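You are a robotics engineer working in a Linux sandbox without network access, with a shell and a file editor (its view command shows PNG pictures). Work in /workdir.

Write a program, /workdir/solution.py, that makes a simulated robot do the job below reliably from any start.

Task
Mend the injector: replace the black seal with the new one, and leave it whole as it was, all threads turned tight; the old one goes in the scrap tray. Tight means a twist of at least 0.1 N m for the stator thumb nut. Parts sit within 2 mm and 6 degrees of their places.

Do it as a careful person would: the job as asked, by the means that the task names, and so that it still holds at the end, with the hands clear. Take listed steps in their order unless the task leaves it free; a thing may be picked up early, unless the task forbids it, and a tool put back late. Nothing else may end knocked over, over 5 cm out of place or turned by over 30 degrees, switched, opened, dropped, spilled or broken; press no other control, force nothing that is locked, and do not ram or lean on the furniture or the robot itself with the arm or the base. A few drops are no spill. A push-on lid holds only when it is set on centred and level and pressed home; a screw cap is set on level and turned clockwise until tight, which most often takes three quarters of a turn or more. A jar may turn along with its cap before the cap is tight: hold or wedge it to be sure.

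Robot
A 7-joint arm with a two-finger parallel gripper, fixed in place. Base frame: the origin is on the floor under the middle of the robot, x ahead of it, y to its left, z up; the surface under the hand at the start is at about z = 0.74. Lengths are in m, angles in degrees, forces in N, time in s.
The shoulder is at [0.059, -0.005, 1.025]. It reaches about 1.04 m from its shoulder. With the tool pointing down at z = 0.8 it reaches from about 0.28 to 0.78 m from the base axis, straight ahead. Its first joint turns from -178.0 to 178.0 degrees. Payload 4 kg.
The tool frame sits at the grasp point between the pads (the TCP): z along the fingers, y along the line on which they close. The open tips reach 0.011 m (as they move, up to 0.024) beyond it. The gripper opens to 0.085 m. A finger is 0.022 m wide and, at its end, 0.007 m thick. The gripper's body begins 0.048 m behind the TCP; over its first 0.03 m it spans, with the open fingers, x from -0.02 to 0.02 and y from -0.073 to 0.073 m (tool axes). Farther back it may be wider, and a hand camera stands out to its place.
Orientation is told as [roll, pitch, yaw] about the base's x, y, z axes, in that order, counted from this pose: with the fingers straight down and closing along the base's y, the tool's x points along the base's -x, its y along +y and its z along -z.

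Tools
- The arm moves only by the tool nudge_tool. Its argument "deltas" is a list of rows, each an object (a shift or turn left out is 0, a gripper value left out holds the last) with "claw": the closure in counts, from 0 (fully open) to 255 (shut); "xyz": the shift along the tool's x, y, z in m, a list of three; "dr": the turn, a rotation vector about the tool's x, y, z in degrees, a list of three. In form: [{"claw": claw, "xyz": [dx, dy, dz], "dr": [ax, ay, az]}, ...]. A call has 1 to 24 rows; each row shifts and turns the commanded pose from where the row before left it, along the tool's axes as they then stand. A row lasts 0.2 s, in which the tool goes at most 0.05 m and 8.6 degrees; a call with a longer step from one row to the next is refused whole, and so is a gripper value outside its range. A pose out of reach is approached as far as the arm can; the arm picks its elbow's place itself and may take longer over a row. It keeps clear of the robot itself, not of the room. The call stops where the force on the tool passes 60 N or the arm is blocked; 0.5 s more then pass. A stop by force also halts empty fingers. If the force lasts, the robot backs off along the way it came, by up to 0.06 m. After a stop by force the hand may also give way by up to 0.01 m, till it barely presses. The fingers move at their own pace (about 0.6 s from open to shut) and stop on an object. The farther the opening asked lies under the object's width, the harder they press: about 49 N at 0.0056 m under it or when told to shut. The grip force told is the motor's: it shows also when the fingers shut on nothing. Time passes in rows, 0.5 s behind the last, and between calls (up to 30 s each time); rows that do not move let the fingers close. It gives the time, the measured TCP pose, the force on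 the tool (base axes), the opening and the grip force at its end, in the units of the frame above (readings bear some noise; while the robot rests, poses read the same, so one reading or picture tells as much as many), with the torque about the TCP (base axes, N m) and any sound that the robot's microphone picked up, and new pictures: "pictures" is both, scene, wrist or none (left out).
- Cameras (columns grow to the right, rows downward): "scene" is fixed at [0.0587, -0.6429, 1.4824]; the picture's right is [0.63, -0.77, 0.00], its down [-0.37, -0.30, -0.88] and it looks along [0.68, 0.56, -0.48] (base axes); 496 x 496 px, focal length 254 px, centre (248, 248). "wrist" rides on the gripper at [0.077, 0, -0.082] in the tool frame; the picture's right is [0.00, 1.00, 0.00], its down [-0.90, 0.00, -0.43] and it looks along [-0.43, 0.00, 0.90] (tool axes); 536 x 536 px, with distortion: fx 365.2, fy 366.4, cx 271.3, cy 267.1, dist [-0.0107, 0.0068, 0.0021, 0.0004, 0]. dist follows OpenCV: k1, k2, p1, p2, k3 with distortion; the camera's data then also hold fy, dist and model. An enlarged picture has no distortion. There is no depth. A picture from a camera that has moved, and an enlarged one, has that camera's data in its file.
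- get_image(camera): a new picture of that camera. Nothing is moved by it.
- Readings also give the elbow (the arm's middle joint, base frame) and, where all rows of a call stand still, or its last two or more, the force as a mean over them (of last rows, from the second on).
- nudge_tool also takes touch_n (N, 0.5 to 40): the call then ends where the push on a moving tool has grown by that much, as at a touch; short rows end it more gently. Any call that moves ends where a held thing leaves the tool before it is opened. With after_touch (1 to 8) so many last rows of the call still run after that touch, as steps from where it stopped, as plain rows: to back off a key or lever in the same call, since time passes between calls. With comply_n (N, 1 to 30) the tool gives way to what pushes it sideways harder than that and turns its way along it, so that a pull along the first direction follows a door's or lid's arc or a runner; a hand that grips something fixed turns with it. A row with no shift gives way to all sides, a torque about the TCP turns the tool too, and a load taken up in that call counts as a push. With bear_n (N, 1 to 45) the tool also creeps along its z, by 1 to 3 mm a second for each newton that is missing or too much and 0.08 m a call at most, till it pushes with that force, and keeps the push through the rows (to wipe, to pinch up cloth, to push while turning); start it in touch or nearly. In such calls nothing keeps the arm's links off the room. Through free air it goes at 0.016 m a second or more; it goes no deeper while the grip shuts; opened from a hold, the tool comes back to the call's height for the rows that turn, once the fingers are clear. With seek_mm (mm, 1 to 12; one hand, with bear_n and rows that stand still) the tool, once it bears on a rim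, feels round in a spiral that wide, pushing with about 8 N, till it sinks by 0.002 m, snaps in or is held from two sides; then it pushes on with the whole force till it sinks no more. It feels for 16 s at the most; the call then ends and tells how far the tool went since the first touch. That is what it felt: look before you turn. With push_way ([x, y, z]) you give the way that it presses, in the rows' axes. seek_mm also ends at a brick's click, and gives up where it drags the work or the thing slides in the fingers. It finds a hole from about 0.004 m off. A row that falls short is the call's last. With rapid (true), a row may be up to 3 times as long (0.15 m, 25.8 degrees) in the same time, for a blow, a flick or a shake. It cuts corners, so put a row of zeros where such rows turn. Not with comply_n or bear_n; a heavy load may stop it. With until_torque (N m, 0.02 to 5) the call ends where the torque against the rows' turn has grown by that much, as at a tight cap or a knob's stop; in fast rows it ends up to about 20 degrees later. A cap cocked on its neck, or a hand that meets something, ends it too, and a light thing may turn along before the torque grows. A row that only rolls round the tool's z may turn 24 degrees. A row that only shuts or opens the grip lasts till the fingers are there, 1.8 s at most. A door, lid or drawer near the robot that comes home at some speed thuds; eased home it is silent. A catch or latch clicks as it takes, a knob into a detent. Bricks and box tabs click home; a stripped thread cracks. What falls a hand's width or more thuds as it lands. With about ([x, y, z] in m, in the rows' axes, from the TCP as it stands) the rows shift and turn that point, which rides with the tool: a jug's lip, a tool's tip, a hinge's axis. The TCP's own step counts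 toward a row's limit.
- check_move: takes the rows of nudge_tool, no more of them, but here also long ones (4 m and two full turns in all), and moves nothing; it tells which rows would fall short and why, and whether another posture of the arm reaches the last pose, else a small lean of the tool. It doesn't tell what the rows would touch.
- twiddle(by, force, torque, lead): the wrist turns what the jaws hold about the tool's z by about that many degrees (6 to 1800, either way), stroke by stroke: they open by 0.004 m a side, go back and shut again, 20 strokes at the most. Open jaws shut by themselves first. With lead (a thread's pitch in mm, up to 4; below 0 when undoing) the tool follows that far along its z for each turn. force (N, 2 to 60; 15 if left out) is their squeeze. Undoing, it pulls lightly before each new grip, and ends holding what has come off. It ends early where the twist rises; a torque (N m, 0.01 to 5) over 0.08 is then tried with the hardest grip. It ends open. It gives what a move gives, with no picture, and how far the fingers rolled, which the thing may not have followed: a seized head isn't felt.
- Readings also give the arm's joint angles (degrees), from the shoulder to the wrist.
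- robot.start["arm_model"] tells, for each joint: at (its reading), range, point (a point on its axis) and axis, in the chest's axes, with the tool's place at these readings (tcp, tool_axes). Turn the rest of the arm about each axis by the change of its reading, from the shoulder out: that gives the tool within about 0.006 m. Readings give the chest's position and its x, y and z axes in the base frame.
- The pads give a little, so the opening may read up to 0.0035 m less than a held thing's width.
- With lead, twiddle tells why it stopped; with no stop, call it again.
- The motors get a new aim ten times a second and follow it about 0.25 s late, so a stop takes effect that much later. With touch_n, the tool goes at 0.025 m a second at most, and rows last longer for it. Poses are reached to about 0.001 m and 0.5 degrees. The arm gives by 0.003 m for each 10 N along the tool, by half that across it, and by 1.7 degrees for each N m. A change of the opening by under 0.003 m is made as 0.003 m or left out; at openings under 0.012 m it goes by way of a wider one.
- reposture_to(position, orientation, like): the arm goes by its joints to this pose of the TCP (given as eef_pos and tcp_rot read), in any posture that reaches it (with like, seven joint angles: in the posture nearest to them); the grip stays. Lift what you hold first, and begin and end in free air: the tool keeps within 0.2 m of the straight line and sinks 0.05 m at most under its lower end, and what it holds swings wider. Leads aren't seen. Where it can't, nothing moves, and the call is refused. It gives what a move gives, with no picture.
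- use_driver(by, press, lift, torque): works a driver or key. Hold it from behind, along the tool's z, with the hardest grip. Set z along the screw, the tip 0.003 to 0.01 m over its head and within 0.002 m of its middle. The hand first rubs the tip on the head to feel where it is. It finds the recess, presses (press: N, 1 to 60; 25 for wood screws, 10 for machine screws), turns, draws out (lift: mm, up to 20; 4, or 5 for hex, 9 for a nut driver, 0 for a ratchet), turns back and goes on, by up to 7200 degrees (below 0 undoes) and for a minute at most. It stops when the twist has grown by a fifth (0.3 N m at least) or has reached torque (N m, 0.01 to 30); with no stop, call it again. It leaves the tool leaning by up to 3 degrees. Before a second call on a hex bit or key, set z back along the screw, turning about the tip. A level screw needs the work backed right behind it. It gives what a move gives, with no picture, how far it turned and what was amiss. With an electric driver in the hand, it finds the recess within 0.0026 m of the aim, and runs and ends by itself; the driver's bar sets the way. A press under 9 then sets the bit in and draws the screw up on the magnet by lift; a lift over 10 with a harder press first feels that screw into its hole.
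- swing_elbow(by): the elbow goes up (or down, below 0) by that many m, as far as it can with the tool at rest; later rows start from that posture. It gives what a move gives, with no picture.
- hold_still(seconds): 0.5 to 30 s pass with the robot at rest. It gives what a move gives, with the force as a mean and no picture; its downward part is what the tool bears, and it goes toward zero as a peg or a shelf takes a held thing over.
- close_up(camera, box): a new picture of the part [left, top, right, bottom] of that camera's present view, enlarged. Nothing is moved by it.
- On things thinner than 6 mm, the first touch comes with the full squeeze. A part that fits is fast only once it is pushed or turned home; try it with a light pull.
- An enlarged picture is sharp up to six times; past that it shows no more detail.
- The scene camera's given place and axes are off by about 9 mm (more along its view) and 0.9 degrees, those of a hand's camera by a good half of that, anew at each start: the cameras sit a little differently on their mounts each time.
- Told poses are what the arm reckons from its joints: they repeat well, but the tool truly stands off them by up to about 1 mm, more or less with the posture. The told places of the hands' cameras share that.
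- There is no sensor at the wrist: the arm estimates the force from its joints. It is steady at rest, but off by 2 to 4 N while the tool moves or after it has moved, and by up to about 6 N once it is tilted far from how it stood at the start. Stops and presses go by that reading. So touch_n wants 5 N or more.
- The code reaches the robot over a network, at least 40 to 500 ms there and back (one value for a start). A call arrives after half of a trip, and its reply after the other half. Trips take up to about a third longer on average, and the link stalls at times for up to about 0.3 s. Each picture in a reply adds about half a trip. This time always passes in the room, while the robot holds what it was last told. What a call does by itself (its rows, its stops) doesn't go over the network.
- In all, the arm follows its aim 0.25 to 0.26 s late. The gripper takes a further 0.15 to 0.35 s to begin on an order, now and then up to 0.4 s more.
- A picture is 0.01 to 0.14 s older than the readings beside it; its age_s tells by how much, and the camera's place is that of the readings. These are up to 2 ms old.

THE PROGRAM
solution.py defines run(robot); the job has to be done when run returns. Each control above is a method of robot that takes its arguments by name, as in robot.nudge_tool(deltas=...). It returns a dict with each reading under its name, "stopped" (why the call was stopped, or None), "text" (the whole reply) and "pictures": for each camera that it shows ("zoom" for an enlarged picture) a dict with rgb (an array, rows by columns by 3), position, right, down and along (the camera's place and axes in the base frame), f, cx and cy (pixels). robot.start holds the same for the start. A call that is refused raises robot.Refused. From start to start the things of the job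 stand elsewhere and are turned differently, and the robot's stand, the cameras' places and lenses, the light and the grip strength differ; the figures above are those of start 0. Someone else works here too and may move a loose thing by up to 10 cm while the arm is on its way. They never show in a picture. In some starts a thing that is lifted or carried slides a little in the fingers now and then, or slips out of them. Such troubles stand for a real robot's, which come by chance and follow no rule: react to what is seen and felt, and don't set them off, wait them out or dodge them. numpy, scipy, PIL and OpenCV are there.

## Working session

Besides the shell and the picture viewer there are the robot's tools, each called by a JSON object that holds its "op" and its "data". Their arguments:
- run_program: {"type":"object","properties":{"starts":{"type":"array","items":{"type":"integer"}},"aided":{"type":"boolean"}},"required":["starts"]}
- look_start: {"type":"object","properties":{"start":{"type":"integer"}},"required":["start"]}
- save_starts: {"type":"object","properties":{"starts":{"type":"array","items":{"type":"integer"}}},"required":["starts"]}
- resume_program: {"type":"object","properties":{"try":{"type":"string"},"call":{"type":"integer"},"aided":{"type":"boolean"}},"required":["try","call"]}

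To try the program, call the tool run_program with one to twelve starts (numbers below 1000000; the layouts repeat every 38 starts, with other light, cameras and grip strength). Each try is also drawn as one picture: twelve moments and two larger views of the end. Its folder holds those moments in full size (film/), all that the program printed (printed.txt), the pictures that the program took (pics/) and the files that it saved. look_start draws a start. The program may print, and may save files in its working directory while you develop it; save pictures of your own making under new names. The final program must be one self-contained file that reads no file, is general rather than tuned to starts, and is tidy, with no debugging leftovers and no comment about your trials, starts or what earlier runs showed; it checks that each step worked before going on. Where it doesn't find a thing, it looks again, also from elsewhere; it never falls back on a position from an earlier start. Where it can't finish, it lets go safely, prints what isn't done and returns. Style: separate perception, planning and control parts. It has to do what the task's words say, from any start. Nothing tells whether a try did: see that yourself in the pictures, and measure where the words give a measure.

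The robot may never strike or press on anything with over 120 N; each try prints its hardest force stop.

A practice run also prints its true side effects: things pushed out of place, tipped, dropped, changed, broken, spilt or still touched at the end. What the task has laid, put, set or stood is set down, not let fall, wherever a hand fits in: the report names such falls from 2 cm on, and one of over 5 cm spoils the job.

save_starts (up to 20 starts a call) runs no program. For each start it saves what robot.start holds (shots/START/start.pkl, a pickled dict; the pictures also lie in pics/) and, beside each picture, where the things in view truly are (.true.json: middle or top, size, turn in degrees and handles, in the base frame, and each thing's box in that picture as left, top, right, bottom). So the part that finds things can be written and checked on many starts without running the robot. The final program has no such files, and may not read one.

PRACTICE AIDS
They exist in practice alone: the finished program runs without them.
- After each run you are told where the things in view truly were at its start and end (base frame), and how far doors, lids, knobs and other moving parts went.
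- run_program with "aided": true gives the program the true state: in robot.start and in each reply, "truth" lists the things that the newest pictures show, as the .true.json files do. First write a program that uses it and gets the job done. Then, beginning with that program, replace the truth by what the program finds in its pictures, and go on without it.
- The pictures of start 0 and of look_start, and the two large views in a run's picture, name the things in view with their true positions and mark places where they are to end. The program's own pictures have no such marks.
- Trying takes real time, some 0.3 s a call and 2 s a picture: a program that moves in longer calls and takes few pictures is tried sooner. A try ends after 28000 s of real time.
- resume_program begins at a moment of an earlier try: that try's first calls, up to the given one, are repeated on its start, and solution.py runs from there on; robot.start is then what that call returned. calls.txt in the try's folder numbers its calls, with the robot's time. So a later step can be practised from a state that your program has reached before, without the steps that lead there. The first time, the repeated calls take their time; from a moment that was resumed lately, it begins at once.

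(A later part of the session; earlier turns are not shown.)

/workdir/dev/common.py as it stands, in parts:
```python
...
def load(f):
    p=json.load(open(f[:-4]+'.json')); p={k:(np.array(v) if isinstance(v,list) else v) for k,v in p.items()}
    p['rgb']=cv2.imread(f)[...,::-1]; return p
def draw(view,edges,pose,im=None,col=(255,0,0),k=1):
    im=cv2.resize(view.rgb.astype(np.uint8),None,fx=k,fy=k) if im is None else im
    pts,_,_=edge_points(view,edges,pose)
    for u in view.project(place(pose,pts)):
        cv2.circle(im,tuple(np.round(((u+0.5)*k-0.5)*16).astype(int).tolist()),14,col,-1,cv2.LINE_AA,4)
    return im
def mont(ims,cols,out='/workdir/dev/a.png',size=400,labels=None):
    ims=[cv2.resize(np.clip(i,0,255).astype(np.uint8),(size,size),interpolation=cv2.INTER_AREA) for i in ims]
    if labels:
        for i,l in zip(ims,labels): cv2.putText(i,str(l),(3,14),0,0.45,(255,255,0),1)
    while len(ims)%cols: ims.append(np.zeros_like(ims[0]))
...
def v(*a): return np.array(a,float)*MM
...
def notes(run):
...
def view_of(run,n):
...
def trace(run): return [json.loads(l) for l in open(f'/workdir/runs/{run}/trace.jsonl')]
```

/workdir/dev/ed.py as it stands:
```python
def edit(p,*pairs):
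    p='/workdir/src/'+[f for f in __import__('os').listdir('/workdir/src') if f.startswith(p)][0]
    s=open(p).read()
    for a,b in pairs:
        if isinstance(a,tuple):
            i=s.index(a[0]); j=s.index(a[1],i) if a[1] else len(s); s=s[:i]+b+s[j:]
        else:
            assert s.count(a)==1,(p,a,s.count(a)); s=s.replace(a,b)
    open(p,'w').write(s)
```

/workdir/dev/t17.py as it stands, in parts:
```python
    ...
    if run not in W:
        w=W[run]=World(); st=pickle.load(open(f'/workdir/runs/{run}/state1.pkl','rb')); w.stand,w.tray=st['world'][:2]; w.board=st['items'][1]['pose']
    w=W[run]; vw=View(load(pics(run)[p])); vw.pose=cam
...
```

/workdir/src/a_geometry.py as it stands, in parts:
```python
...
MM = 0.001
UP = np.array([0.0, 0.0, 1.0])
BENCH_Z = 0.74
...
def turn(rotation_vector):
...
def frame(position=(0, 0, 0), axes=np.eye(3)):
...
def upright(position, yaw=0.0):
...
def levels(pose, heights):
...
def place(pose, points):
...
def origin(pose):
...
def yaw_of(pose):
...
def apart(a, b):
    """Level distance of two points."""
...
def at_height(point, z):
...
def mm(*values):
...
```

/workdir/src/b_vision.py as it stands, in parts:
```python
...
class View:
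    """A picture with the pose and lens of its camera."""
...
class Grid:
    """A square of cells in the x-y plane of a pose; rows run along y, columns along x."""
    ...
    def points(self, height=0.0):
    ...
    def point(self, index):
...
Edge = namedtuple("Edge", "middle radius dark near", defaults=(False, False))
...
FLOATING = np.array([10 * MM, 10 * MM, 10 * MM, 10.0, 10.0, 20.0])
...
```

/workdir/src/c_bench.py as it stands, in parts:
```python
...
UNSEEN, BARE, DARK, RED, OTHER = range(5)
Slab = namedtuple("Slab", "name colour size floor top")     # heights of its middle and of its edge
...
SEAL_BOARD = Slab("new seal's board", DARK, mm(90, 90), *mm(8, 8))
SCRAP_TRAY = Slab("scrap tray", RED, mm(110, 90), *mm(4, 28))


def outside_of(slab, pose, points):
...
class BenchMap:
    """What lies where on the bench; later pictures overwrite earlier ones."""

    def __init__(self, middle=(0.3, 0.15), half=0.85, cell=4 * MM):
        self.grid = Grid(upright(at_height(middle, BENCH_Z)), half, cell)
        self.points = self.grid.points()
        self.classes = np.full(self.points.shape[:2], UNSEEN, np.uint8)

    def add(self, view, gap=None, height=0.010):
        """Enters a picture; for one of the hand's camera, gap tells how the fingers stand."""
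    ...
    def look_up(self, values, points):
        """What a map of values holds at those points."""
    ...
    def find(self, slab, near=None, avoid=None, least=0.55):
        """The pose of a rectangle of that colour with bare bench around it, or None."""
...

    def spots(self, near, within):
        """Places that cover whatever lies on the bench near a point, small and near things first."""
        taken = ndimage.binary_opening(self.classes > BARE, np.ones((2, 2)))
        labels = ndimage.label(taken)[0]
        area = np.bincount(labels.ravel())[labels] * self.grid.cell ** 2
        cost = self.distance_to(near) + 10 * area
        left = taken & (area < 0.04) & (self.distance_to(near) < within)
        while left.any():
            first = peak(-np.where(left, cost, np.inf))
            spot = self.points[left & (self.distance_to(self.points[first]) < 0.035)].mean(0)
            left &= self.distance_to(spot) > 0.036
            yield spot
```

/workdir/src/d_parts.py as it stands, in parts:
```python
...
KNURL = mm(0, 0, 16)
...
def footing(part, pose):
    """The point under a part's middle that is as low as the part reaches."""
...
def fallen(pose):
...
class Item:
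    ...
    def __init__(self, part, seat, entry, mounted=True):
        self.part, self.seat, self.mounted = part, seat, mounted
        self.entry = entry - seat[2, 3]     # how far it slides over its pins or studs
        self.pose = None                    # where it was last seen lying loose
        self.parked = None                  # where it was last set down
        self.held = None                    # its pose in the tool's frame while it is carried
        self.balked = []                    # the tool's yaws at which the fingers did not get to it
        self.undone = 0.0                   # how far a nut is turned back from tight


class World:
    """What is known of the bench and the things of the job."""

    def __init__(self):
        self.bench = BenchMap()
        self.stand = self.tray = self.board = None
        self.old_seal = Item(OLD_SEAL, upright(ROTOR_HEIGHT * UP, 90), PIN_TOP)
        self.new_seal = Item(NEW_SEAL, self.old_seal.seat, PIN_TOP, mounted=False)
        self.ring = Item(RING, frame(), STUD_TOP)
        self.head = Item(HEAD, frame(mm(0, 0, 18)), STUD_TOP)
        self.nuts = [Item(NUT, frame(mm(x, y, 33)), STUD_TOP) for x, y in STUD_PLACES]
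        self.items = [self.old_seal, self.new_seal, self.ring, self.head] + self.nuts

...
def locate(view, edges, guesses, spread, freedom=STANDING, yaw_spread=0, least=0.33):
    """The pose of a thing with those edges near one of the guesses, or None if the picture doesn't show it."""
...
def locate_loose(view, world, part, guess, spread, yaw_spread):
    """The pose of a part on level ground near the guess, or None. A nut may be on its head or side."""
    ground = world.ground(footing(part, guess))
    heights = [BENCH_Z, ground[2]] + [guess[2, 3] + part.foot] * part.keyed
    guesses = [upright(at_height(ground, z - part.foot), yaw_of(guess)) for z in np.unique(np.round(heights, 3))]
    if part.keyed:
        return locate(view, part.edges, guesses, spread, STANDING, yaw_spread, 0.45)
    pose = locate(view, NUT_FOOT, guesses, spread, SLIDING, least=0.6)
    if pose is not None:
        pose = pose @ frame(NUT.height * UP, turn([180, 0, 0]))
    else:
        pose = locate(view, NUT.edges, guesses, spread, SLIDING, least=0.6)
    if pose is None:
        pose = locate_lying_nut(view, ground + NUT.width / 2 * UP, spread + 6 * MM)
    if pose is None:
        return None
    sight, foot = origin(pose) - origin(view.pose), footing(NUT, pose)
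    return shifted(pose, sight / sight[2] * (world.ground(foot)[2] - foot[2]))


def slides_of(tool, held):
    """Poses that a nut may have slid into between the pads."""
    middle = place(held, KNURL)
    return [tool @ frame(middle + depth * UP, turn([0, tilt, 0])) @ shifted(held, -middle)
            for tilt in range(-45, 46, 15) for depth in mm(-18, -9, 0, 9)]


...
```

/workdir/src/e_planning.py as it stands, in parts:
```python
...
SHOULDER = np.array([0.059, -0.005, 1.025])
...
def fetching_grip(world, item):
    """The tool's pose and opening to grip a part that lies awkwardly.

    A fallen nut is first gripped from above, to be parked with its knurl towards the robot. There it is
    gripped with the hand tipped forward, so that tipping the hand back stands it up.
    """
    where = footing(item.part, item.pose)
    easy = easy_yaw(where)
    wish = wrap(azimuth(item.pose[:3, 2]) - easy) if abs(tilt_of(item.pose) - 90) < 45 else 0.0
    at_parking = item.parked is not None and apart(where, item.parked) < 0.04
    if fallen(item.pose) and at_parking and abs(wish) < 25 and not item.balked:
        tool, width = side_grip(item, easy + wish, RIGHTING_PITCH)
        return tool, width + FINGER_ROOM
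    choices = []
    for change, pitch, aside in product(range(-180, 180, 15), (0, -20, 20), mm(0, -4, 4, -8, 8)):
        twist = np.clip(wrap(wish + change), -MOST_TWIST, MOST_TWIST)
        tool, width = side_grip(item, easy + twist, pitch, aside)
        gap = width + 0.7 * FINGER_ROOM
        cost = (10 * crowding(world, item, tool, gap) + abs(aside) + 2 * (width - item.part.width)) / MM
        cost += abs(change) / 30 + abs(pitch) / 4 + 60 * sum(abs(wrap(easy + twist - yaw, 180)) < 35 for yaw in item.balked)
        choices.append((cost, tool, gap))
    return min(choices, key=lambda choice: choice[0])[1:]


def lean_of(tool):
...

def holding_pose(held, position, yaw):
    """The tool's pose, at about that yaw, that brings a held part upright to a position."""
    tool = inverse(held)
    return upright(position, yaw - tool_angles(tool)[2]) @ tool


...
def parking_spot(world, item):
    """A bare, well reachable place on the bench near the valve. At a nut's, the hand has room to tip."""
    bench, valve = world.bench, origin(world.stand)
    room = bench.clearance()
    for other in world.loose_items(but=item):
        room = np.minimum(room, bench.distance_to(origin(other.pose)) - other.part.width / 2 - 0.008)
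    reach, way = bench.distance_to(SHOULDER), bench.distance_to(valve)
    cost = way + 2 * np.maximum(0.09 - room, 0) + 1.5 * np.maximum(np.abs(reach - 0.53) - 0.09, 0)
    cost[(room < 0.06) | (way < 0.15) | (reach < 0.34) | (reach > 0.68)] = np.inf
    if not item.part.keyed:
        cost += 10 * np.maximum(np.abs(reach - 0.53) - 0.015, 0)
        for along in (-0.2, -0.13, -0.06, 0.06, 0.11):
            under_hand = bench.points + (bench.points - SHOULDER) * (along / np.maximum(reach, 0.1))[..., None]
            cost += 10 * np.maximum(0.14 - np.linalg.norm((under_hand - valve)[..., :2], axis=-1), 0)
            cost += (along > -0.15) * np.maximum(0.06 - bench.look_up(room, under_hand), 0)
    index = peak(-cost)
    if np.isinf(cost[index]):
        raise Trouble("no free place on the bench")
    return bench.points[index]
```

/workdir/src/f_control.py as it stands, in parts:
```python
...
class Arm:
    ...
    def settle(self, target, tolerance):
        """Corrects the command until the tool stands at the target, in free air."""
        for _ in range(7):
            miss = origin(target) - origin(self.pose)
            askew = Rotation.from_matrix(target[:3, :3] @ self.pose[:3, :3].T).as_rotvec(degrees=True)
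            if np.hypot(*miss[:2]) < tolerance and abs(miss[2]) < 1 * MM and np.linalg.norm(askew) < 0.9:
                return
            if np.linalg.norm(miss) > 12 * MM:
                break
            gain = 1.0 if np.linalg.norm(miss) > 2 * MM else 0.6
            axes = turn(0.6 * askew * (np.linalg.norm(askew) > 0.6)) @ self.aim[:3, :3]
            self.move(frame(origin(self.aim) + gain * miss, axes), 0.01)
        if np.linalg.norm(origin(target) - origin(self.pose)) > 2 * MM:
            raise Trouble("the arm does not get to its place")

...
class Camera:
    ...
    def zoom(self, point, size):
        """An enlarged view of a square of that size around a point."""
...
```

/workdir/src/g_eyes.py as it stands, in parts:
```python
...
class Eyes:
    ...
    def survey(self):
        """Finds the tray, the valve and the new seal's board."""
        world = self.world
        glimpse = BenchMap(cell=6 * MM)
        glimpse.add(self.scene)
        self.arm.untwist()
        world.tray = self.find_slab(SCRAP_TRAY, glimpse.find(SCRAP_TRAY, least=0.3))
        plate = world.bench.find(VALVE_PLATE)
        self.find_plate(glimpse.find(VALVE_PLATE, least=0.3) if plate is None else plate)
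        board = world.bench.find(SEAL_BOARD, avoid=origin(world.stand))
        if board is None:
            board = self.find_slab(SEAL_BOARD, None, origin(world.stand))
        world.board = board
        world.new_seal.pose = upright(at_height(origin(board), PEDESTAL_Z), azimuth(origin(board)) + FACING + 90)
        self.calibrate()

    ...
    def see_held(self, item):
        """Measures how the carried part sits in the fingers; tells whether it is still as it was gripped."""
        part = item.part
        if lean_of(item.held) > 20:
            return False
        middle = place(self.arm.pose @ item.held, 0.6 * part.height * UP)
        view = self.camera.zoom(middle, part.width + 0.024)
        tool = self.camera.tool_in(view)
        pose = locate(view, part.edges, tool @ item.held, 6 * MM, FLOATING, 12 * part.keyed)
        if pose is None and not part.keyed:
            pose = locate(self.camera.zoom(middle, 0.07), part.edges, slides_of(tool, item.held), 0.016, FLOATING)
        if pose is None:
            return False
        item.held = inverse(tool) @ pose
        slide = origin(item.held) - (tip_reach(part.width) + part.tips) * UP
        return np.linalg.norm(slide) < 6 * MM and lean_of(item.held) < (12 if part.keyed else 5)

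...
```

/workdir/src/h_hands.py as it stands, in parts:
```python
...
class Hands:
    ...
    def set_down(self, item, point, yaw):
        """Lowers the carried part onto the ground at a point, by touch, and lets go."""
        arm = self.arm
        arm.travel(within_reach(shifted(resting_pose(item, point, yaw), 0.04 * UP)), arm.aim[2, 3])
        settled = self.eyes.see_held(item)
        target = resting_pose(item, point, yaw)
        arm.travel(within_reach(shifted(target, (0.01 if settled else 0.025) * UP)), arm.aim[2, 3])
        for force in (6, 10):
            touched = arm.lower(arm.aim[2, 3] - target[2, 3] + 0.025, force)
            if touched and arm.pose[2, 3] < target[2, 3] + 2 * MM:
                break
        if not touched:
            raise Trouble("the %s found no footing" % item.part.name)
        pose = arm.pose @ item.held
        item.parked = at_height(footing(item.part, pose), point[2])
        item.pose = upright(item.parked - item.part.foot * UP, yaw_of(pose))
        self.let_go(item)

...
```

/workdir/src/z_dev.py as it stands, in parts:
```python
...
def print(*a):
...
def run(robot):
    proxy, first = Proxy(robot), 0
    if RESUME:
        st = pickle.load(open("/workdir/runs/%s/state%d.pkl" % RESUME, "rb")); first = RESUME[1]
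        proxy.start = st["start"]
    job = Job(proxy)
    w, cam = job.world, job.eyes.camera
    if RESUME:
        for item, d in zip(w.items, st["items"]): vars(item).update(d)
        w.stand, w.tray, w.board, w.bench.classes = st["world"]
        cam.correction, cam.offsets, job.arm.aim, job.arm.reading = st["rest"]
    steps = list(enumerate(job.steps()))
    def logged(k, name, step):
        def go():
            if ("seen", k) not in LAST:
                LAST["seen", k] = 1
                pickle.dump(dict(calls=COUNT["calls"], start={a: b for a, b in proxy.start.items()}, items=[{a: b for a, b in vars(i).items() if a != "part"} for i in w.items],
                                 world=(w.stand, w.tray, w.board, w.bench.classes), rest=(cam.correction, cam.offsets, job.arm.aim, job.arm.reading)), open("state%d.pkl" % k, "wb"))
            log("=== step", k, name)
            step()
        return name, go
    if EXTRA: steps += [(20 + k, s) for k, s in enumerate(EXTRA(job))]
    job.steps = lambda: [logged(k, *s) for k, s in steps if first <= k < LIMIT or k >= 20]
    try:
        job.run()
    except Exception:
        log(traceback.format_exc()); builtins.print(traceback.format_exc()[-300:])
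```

View /workdir/runs/015_start74/film.png

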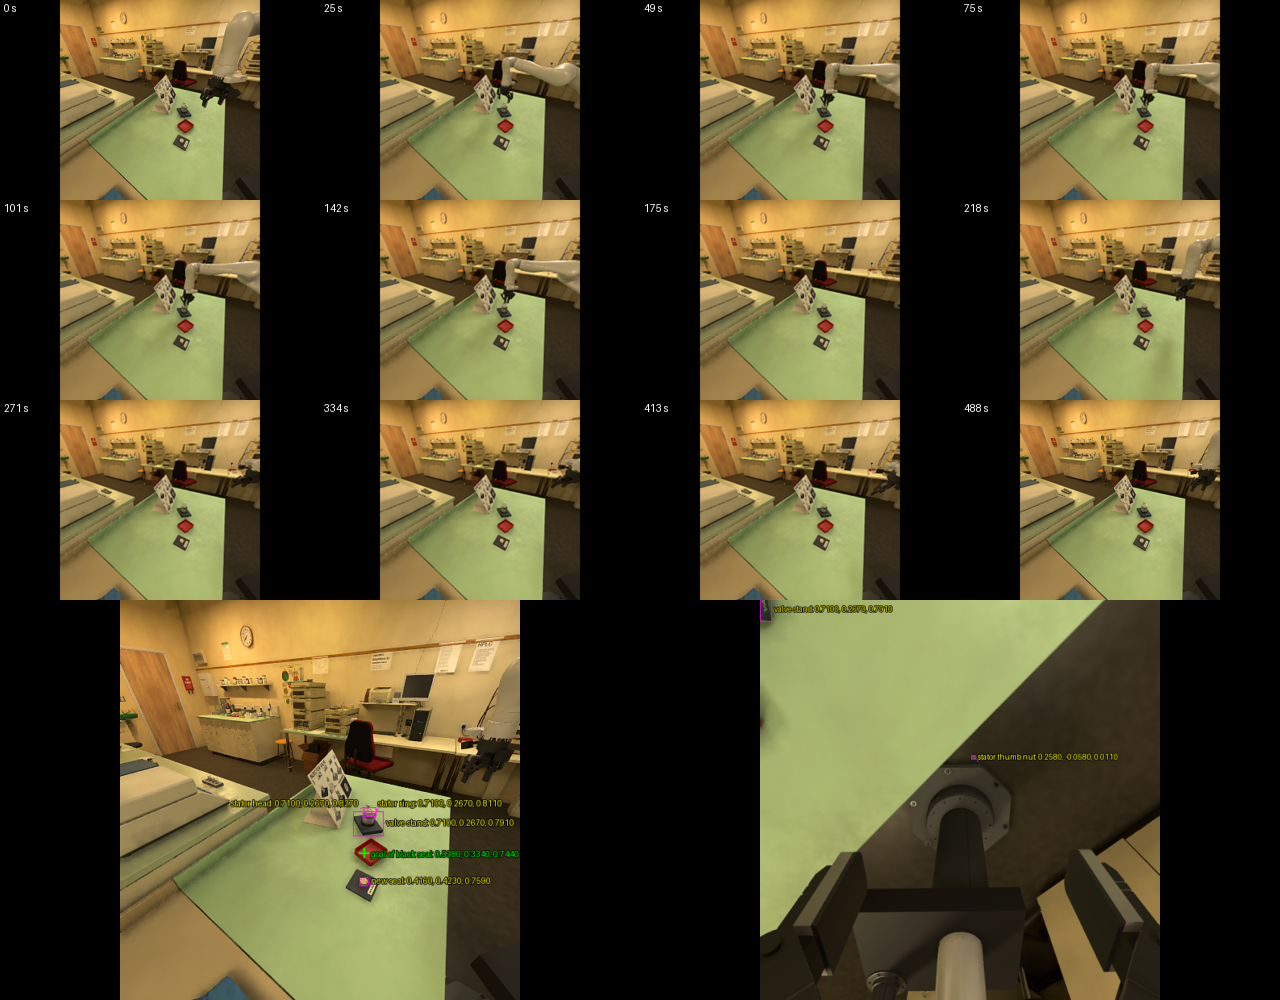

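```bash
cd /workdir; cat dev/tr.py | head -30; python3 dev/tr.py 015_start74 43 50 | cut -c1-330; sed -n 1,12p runs/015_start74/log.txt | cut -c1-150
```

```text
import sys,json
run=sys.argv[1]; a,b=int(sys.argv[2]),int(sys.argv[3])
for l in open(f'/workdir/runs/{run}/trace.jsonl'):
    r=json.loads(l)
    if not a<=r['n']<=b: continue
    if 'eef_pos' not in r: print(r['n'],r['call'],'pic',r['pic'],r['by'][1:3]); continue
    row=r['rows']
    rs='' if not row else str(row[0])+'x'+str({k:([round(x*(1000 if k=='xyz' else 1),1) for x in v] if isinstance(v,list) else v) for k,v in row[1].items()}).replace("'","").replace(' ','')
    print(r['n'],'t%.0f'%r['t'],r['by'][1] if len(sys.argv)<5 else r['by'][1:4],rs,r['kw'] or '',[round(x*1000,1) for x in r['eef_pos']],r['tcp_rot'],'F',r['contact_force'],'g',r['finger_gap'],r['grasp_force'],'j7',r['joint angles'][6],(r['stopped'] or '')[:70],r.get('sound') or r.get('heard') or '')
43 t141 move 3x{xyz:[0.0,0.0,-3.3],dr:[-0.0,0.0,-0.0]} {'touch_n': 15} [687.9, 267.0, 879.9] [0.0, 0.2, -7.0] F [-2.2, -0.8, -1.0] g 0.0164 44.6 j7 136.9  
44 t142 move 1x{xyz:[0.0,-0.0,-17.7],dr:[-0.0,0.0,-0.0]}  [688.2, 267.2, 896.5] [0.0, 0.2, -7.1] F [-1.2, 0.8, -1.4] g 0.0164 44.3 j7 137.9  
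45 close_up pic 9 ['see_held', 'draw_up']
46 t146 move 21x{xyz:[5.0,-10.7,0.0],dr:[-0.0,-0.0,7.7]}  [565.1, 117.7, 897.1] [-0.1, 0.0, -138.1] F [-1.6, 1.4, 1.2] g 0.0 31.8 j7 16.0 stopped in row 18: the held thing left the tool; the commanded pose is thud
47 t148 recover  {'seconds': 1} [565.4, 117.7, 897.3] [-0.1, 0.0, -138.0] F [-1.6, 1.6, 1.0] g 0.0 32.8 j7 16.0  thud, thud
48 t149 grip 1x{claw:225}  [565.3, 117.7, 897.3] [-0.1, 0.0, -138.0] F [-1.6, 1.7, 1.0] g 0.01 0.0 j7 16.0  
49 t149 move 1x{xyz:[-0.0,-0.0,0.0],dr:[0.0,-0.0,-0.0]} {'touch_n': 15} [565.4, 117.7, 897.3] [-0.1, 0.0, -138.0] F [-1.7, 1.5, 1.0] g 0.01 0.1 j7 16.0  
50 t151 move 4x{xyz:[-8.7,-4.8,0.1],dr:[-0.0,0.0,7.1],claw:162}  [525.6, 108.3, 896.6] [-0.2, 0.0, -166.7] F [-0.9, -0.9, 1.5] g 0.0308 0.0 j7 -8.6  
c0 p1 t0 r0 === step 0 find the valve, the tray and the new seal
c3 p2 t9 r13    find_slab  scrap tray [540. 338. 740.]
c5 p3 t12 r18    find_slab  valve's plate [712. 270. 740.]
c7 p4 t14 r24       calibrate survey ok 0.65 [1.   1.   1.   1.   0.93 0.83 1.   1.  ] d [-0.99 -3.9  10.45] yaw -1.9 tilt 0.4
c9 p5 t19 r33       calibrate survey ok 0.87 [1.   1.   1.   1.   0.98 0.86 1.   1.  ] d [-1.43  1.9  -1.11] yaw -0.2 tilt 0.7
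c11 p6 t22 r38       calibrate survey ok 0.86 [1.   1.   1.   1.   0.82 0.87 1.   1.  ] d [ 1.24 -1.34  0.51] yaw 0.1 tilt 0.7
c13 p7 t25 r44       calibrate survey ok 0.82 [1.   1.   1.   1.   0.77 0.82 1.   0.96] d [-1.13 -1.63  0.02] yaw 0.0 tilt 0.6
c13 p7 t25 r44    calibrate  [709.88 266.34 802.6 ] -2.46 [-1.59  1.61  1.82] 0.42
c13 p7 t25 r44 === step 1 take off the thumb nut
c15 p8 t28 r50       locate_stand see_valve ok 0.88 [1.   1.   1.   1.   0.93 0.81 0.96 1.  ] d [-0.1  -0.01  0.  ] yaw -0.0 tilt 0.0
c15 p8 t28 r50    see_valve  [709.8  266.31 802.6 ] -2.51
c45 p9 t142 r316       see_held draw_up ok 0.64 [1.   0.39 0.92] d [-0.69 -0.96  0.72] yaw 0.0 tilt 0.5
```

```bash
cd /workdir; cat > dev/maps.py <<'EOF'
exec(open('dev/common.py').read())
ims=[];lab=[]
for run in sys.argv[1:]:
    fs=sorted(glob.glob(f'runs/{run}/state*.pkl'),key=lambda f:int(f.split('state')[-1][:-4]))
    f=[x for x in fs if int(x.split('state')[-1][:-4])<=5][-1]
    st=pickle.load(open(f,'rb')); b=BenchMap(); b.classes=st['world'][3]
    col=np.array([[90,90,160],[150,200,120],[30,30,30],[220,30,30],[230,230,230]],np.uint8)
    im=np.ascontiguousarray(col[b.classes])
    def px(p): return tuple(int(x) for x in ((np.array(p[:2])-b.points[0,0,:2])/b.grid.cell))
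    cv2.circle(im,px(SHOULDER),5,(255,128,0),-1)
    cv2.circle(im,px(SHOULDER),int(.53/b.grid.cell),(255,128,0),1)
    for k,it in enumerate(st['items']):
        if it['parked'] is not None: cv2.circle(im,px(it['parked']),4,(0,0,255) if k>=4 else (255,0,255),-1)
    cv2.circle(im,px(origin(st['world'][0])),6,(255,255,0),-1)
    ims.append(np.ascontiguousarray(im[::-1])); lab.append(run)
mont(ims,4,size=420,labels=lab)
EOF
python3 dev/maps.py 015_start{38,59,61,67,68,71,72,74}
```

```text
(no output)
```

View /workdir/dev/a.png

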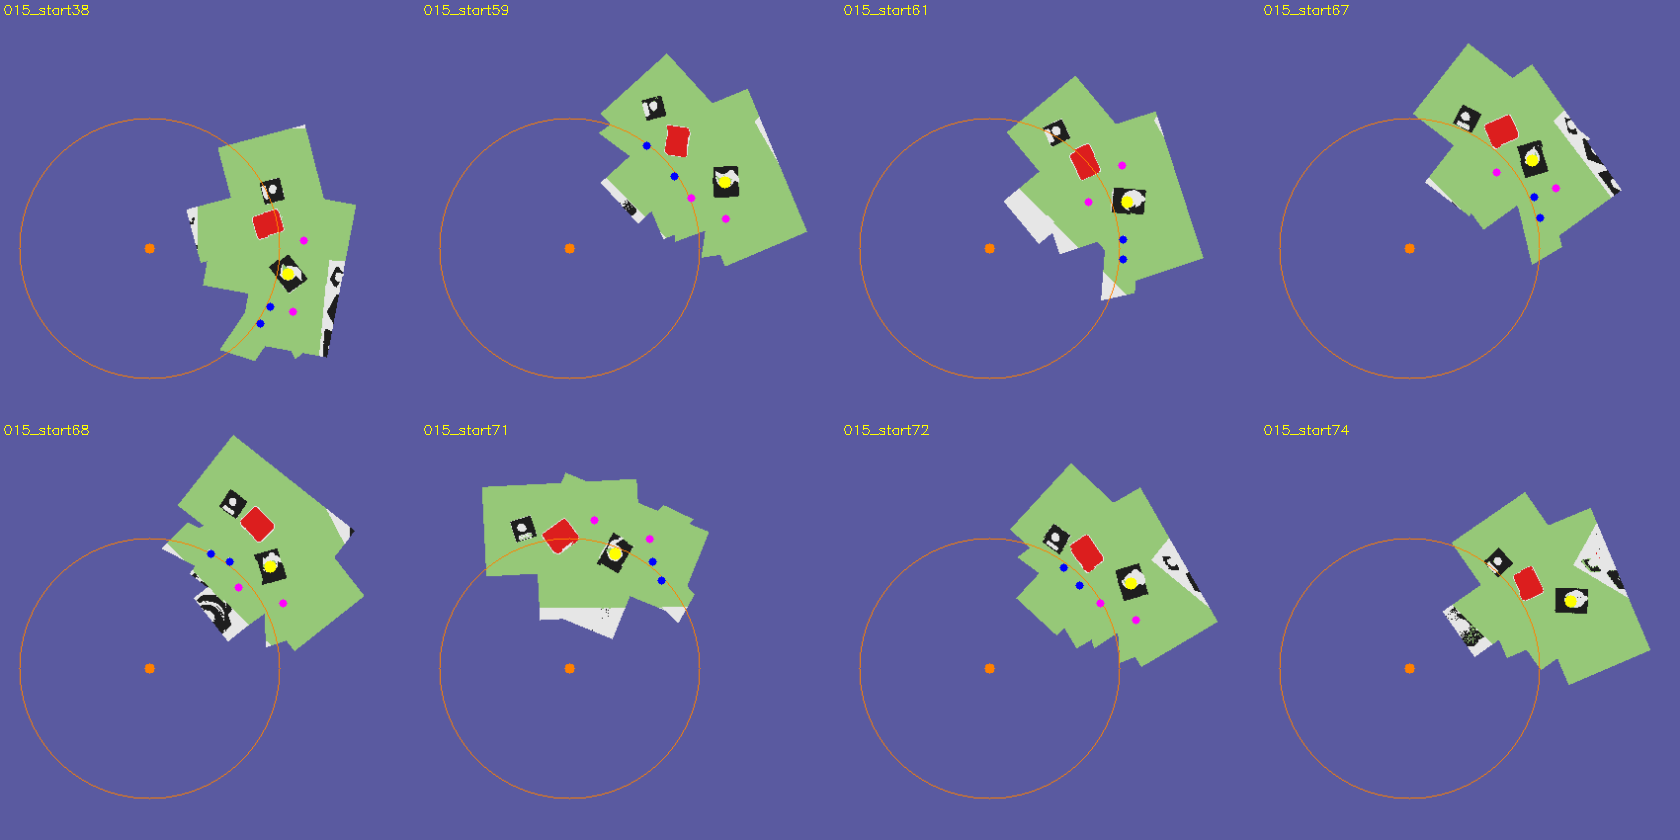

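```bash
cd /workdir; cat > dev/rolls.py <<'EOF'
exec(open('dev/common.py').read())
for run in sorted(os.listdir('runs')):
    if not os.path.exists(f'runs/{run}/trace.jsonl'): continue
    tr=trace(run)
    for i,r in enumerate(tr):
        st=r.get('stopped') or ''
        isdrop = r['by'][1:3]==['grip','go'] if len(r['by'])>2 else False
        if 'left the tool' in st or isdrop:
            p=np.array(r['eef_pos']); prev=[x for x in tr[:i] if 'finger_gap' in x][-1]
            out=None
            for q in tr[i+1:i+60]:
                c=[t for t in (q.get('truth') or []) if 'nut' in t['name'] and t['centre'][2]<0.8]
                c=[(round(apart(t['centre'],p)*1000),t['tilt'],t['centre'][2]) for t in c]
                if c: out=c; break
            print(run,r['n'],'drop' if isdrop else 'SLIP',r['by'][1:5] if not isdrop else '', 'gap',prev['finger_gap'],'z',p[2],out)
EOF
python3 dev/rolls.py | cut -c1-200; for s in 38 59 61 67 68 71 72; do echo $s; grep "see_held.*False\|see_loose.*d \[ *-\?[0-9][0-9]\.[0-9]* .* ok\|PRINT" runs/015_start$s/log.txt | cut -c1-140; done
```

```text
010_start10 319 SLIP ['screw', 'nut_on', '<lambda>', 'run'] gap 0.0 z 0.8575 None
013_start47 112 SLIP ['move', 'travel', 'set_down', 'park'] gap 0.0168 z 0.8963 [(189, 0, 0.751), (12, 0, 0.751)]
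013_start48 230 SLIP ['move', 'rise', 'draw_up', 'pick_up'] gap 0.0547 z 0.8432 [(100, 0, 0.751), (53, 0, 0.751)]
014_start12 69 drop  gap 0.0164 z 0.7897 [(50, 180, 0.751)]
014_start12 756 drop  gap 0.0155 z 0.8896 [(74, 90, 0.748)]
014_start12 871 drop  gap 0.0155 z 0.8952 [(29, 90, 0.77)]
014_start20 75 drop  gap 0.0163 z 0.7894 [(101, 90, 0.748)]
014_start20 165 drop  gap 0.0156 z 0.8901 [(1, 0, 0.751)]
014_start20 182 drop  gap 0.0156 z 0.895 [(64, 90, 0.748)]
014_start20 198 drop  gap 0.0156 z 0.8955 [(58, 90, 0.748)]
014_start3 73 drop  gap 0.0165 z 0.7895 [(23, 90, 0.748)]
014_start3 384 drop  gap 0.0155 z 0.8908 [(1, 0, 0.751)]
014_start3 401 drop  gap 0.0155 z 0.8953 [(222, 90, 0.748)]
014_start3 416 drop  gap 0.0155 z 0.8951 [(212, 90, 0.748)]
014_start3 516 drop  gap 0.0155 z 0.894 [(2, 0, 0.773)]
014_start31 67 drop  gap 0.0155 z 0.7895 [(84, 90, 0.748)]
014_start31 200 drop  gap 0.0155 z 0.8893 [(0, 0, 0.751)]
014_start31 222 drop  gap 0.0155 z 0.8948 [(125, 90, 0.748)]
014_start31 244 drop  gap 0.0164 z 0.8946 [(112, 90, 0.748)]
014_start31 363 drop  gap 0.0155 z 0.8956 [(46, 90, 0.748)]
015_start74 46 SLIP ['move', 'travel', 'hover', 'ground_is'] gap 0.0164 z 0.8971 [(354, 180, 0.011)]
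38
c137 p23 t347 r748    see_held stator ring False held [-0.36  0.16 23.27] lean 0.7
c400 p57 t859 r1718 PRINT The injector is mended.
59
c129 p23 t363 r785    see_held stator ring False held [ 0.16  0.07 22.91] lean 0.2
c216 p39 t488 r981    see_held stator ring False held [-0.1   0.11 23.3 ] lean 0.2
c223 p41 t500 r1003    see_held stator ring False held [-0.1   0.11 23.3 ] lean 0.2
c229 p41 t509 r1017 PRINT Trouble: the stator ring did not go on
c425 p64 t963 r1857 PRINT The injector is mended.
61
c381 p57 t852 r1641 PRINT The injector is mended.
67
c365 p57 t844 r1634 PRINT The injector is mended.
68
c346 p53 t748 r1476 PRINT Trouble: the thumb nut is not where it was
c368 p57 t790 r1516    see_held thumb nut False held [16.18 -0.15 18.13] lean 89.9
c372 p58 t799 r1530    see_held thumb nut False held [16.18 -0.15 18.13] lean 89.9
c391 p60 t836 r1568    see_held thumb nut False held [ 1.88  0.61 32.66] lean 30.0
c395 p61 t846 r1583    see_held thumb nut False held [ 1.88  0.61 32.66] lean 30.0
c477 p67 t1060 r1966 PRINT The injector is mended.
71
c396 p57 t845 r1679 PRINT The injector is mended.
72
c392 p57 t915 r1742 PRINT The injector is mended.
```

```bash
cd /workdir; grep -h "see_held.*NONE" runs/015_*/log.txt | cut -c1-170; cat > dev/sh.py <<'EOF'
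exec(open('dev/common.py').read())
ims=[];lab=[]
for a in sys.argv[1:]:
    run,ps=a.split(':')
    ns=notes(run)
    for p in ps.split(','):
        n=[n for n in ns if n['pic']==int(p)][-1]
        vw=view_of(run,n); e=[Edge(*x) for x in n['edges']]
        im=draw(vw,e,n['guess'],col=(0,0,255)); im=draw(vw,e,n['pose'],im)
        ims.append(im); lab.append('%s %s %.2f'%(run[4:],p,n['score']))
mont(ims,3,size=520,labels=lab)
EOF
python3 dev/sh.py 015_start38:22,23 015_start59:22,23,38,39
```

```text
c137 p23 t347 r748       see_held set_down NONE 0.37 [0.19 0.42 0.79 0.2  0.  ] d [ 1.03  4.44 -1.27] yaw 0.0 tilt 2.4
c129 p23 t363 r785       see_held set_down NONE 0.44 [0.21 0.24 0.89 0.14 0.01] d [ 1.43  3.32 -0.18] yaw 1.7 tilt 1.9
c216 p39 t488 r981       see_held insert NONE 0.4 [0.59 0.32 0.38 0.33 0.2 ] d [-0.    4.36  0.15] yaw -4.9 tilt 2.7
c223 p41 t500 r1003       see_held set_down NONE 0.44 [0.2  0.44 0.68 0.29 0.01] d [ 0.78  3.53 -0.57] yaw -6.8 tilt 2.0Traceback (most recent call last):
  File "/workdir/dev/sh.py", line 7, in <module>
    n=[n for n in ns if n['pic']==int(p)][-1]
      ~~~~~~~~~~~~~~~~~~~~~~~~~~~~~~~~~~~^^^^
IndexError: list index out of range
```

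View /workdir/dev/a.png

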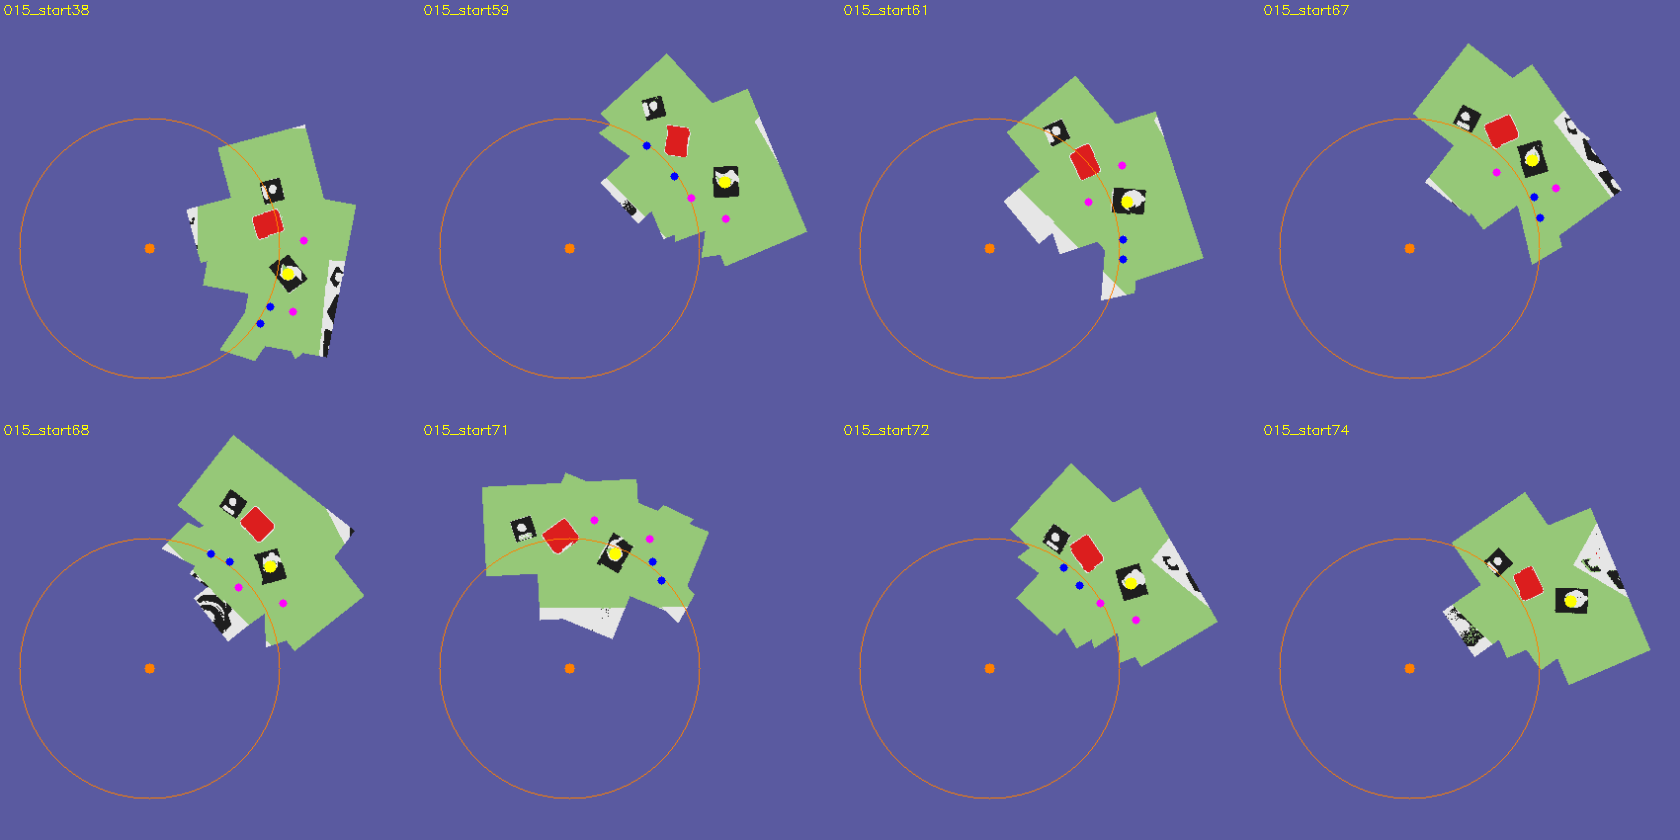

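```bash
cd /workdir; python3 dev/sh.py 015_start38:21,23 015_start59:21,23,37,39
```

```text
(no output)
```

View /workdir/dev/a.png

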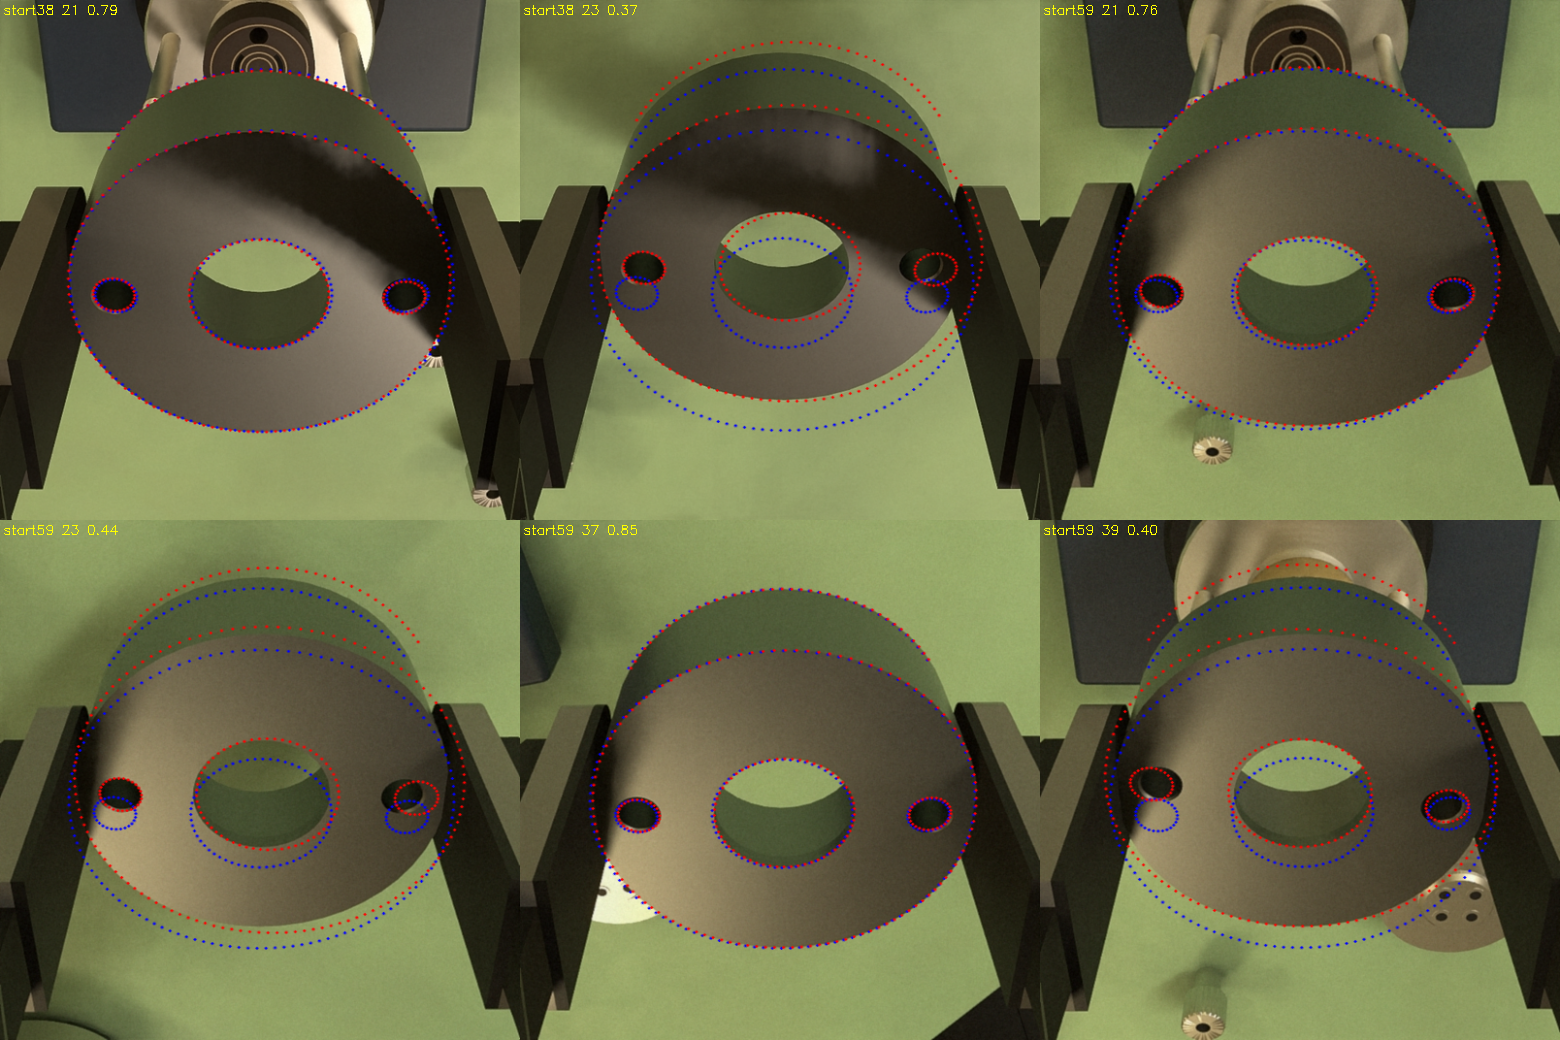

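```bash
cd /workdir; cat > dev/e1.py <<'EOF'
exec(open('dev/ed.py').read())
edit('c_',
('''    def __init__(self, middle=(0.3, 0.15), half=0.85, cell=4 * MM):
        self.grid = Grid(upright(at_height(middle, BENCH_Z)), half, cell)
''','''    def __init__(self):
        self.grid = Grid(upright([0.3, 0.15, BENCH_Z]), 0.85, 4 * MM)
'''),
('''    def spots(self, near, within):''','''    def inland(self, other):
        """For each cell, how far it is to the bench's edge or to anything large, by this map and another."""
        bare = ndimage.binary_opening((self.classes == BARE) | (other.classes == BARE), np.ones((5, 5)))
        beyond = ndimage.distance_transform_edt(~bare) * self.grid.cell > LARGE
        return ndimage.distance_transform_edt(~beyond) * self.grid.cell - LARGE

    def spots(self, near, within):'''),
('''SCRAP_TRAY = Slab("scrap tray", RED, mm(110, 90), *mm(4, 28))
''','''SCRAP_TRAY = Slab("scrap tray", RED, mm(110, 90), *mm(4, 28))
LARGE = 0.07        # more than half the width of any of them
'''))
edit('d_',
('''        self.stand = self.tray = self.board = None
''','''        self.stand = self.tray = self.board = self.inland = None
'''),
('''        self.parked = None                  # where it was last set down
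''','''        self.laid = None                    # where it was laid to be stood up
'''),
('''def slides_of(tool, held):
    """Poses that a nut may have slid into between the pads."""
    middle = place(held, KNURL)
''','''def slides_of(part, tool, held):
    """Poses that a part may have slid into between the pads."""
    if part.keyed:
        return levels(tool @ held, mm(-12, -8, -4, 4))
    middle = place(held, KNURL)
'''))
edit('e_',
('''    at_parking = item.parked is not None and apart(where, item.parked) < 0.04
    if fallen(item.pose) and at_parking and abs(wish) < 25 and not item.balked:
''','''    has_room = item.laid is not None and apart(where, item.laid) < 0.04
    if fallen(item.pose) and has_room and abs(wish) < 25 and not item.balked:
'''),
('''def holding_pose(''','''def askew(item):
    """Whether the carried part lies at a slant in the fingers."""
    return lean_of(item.held) > 20


def holding_pose('''),
('''    """A bare, well reachable place on the bench near the valve. At a nut's, the hand has room to tip."""
''','''    """A bare, well reachable place near the valve and far from the bench's edge.

    Where a nut is to be stood up, the hand also needs room to tip.
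    """
'''),
('''    cost[(room < 0.06) | (way < 0.15) | (reach < 0.34) | (reach > 0.68)] = np.inf
    if not item.part.keyed:
''','''    cost += (1 if item.part.keyed else 3) * np.maximum(0.3 - world.inland, 0)
    cost[(room < 0.06) | (way < 0.15) | (reach < 0.34) | (reach > 0.68)] = np.inf
    if askew(item):
'''))
edit('f_',
('''            askew = Rotation''','''            slant = Rotation'''),
('''and np.linalg.norm(askew) < 0.9:''','''and np.linalg.norm(slant) < 0.9:'''),
('''turn(0.6 * askew * (np.linalg.norm(askew) > 0.6))''','''turn(0.6 * slant * (np.linalg.norm(slant) > 0.6))'''))
edit('g_',
('''BenchMap(cell=6 * MM)''','''BenchMap()'''),
('''        world.board = board
''','''        world.board, world.inland = board, world.bench.inland(glimpse)
'''),
('''        if lean_of(item.held) > 20:
''','''        if askew(item):
'''),
('''        if pose is None and not part.keyed:
            pose = locate(self.camera.zoom(middle, 0.07), part.edges, slides_of(tool, item.held), 0.016, FLOATING)
''','''        if pose is None:
            view = self.camera.zoom(middle, part.width + 0.05)
            pose = locate(view, part.edges, slides_of(part, tool, item.held), 0.016, FLOATING, 12 * part.keyed)
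'''))
edit('h_',
('''        item.parked = at_height(footing(item.part, pose), point[2])
        item.pose = upright(item.parked - item.part.foot * UP, yaw_of(pose))
''','''        item.laid = point if askew(item) else None
        item.pose = upright(at_height(footing(item.part, pose), point[2] - item.part.foot), yaw_of(pose))
'''))
edit('z_',
('w.stand, w.tray, w.board, w.bench.classes = st["world"]','w.stand, w.tray, w.board, w.bench.classes, w.inland = st["world"]'),
('world=(w.stand, w.tray, w.board, w.bench.classes)','world=(w.stand, w.tray, w.board, w.bench.classes, w.inland)'))
EOF
python3 dev/e1.py
cat > dev/maps.py <<'EOF'
exec(open('dev/common.py').read())
import time
ims=[];lab=[]
for run in sys.argv[1:]:
    st=pickle.load(open(f'runs/{run}/state1.pkl','rb')); w=World(); b=w.bench
    w.stand,w.tray,w.board,b.classes=st['world'][:4]
    g=BenchMap(); g.add(View(st['start']['pictures']['scene'])); w.inland=b.inland(g)
    t=time.time(); g.find(SCRAP_TRAY,least=.3); dt=time.time()-t
    col=np.array([[90,90,160],[150,200,120],[30,30,30],[220,30,30],[230,230,230]],np.uint8)
    im=np.ascontiguousarray(np.where((b.classes==UNSEEN)[...,None],col[g.classes]*0.7,col[b.classes]).astype(np.uint8))
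    for lv in (0,.1,.2,.3): im[np.abs(w.inland-lv)<0.002]=(0,120,255)
    def px(p): return tuple(int(x) for x in ((np.array(p[:2])-b.points[0,0,:2])/b.grid.cell))
    cv2.circle(im,px(SHOULDER),5,(255,128,0),-1)
    out=[]
    for it in w.nuts+[w.head,w.ring]:
        it.mounted=False; it.held=frame(v(0,0,24),turn([180,0,0]))
        p=parking_spot(w,it); it.held=None; it.pose=upright(p)
        cv2.circle(im,px(p),4,(255,0,255) if it.part.keyed else (0,0,255),-1); out.append('%.2f/%.2f'%(b.look_up(w.inland,p[None])[0],apart(p,SHOULDER)))
    it=w.nuts[0]; it.held=frame(v(0,0,24),turn([90,0,0])); p=parking_spot(w,it); cv2.circle(im,px(p),4,(0,255,255),-1)
    print(run,out,'%.1fs'%dt)
    cv2.circle(im,px(origin(w.stand)),6,(255,255,0),-1)
    ims.append(np.ascontiguousarray(im[::-1])); lab.append(run)
mont(ims,4,size=420,labels=lab)
EOF
python3 dev/maps.py 015_start{38,59,61,67,68,71,72,74}
```

```text
015_start38 ['0.23/0.53', '0.27/0.61', '0.23/0.42', '0.17/0.62'] 0.4s
015_start59 ['0.26/0.56', '0.26/0.67', '0.19/0.53', '0.26/0.66'] 0.4s
015_start61 ['0.22/0.61', '0.28/0.63', '0.18/0.45', '0.18/0.62'] 0.4s
015_start67 ['0.23/0.48', '0.25/0.55', '0.21/0.47', '0.22/0.60'] 0.4s
015_start68 ['0.21/0.61', '0.22/0.64', '0.14/0.62', '0.12/0.52'] 0.3s
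015_start71 ['0.26/0.62', '0.26/0.58', '0.18/0.54', '0.20/0.44'] 0.3s
015_start72 ['0.26/0.52', '0.27/0.62', '0.24/0.53', '0.23/0.48'] 0.3s
015_start74 ['0.26/0.65', '0.23/0.55', '0.23/0.58', '0.18/0.48'] 0.3s
```

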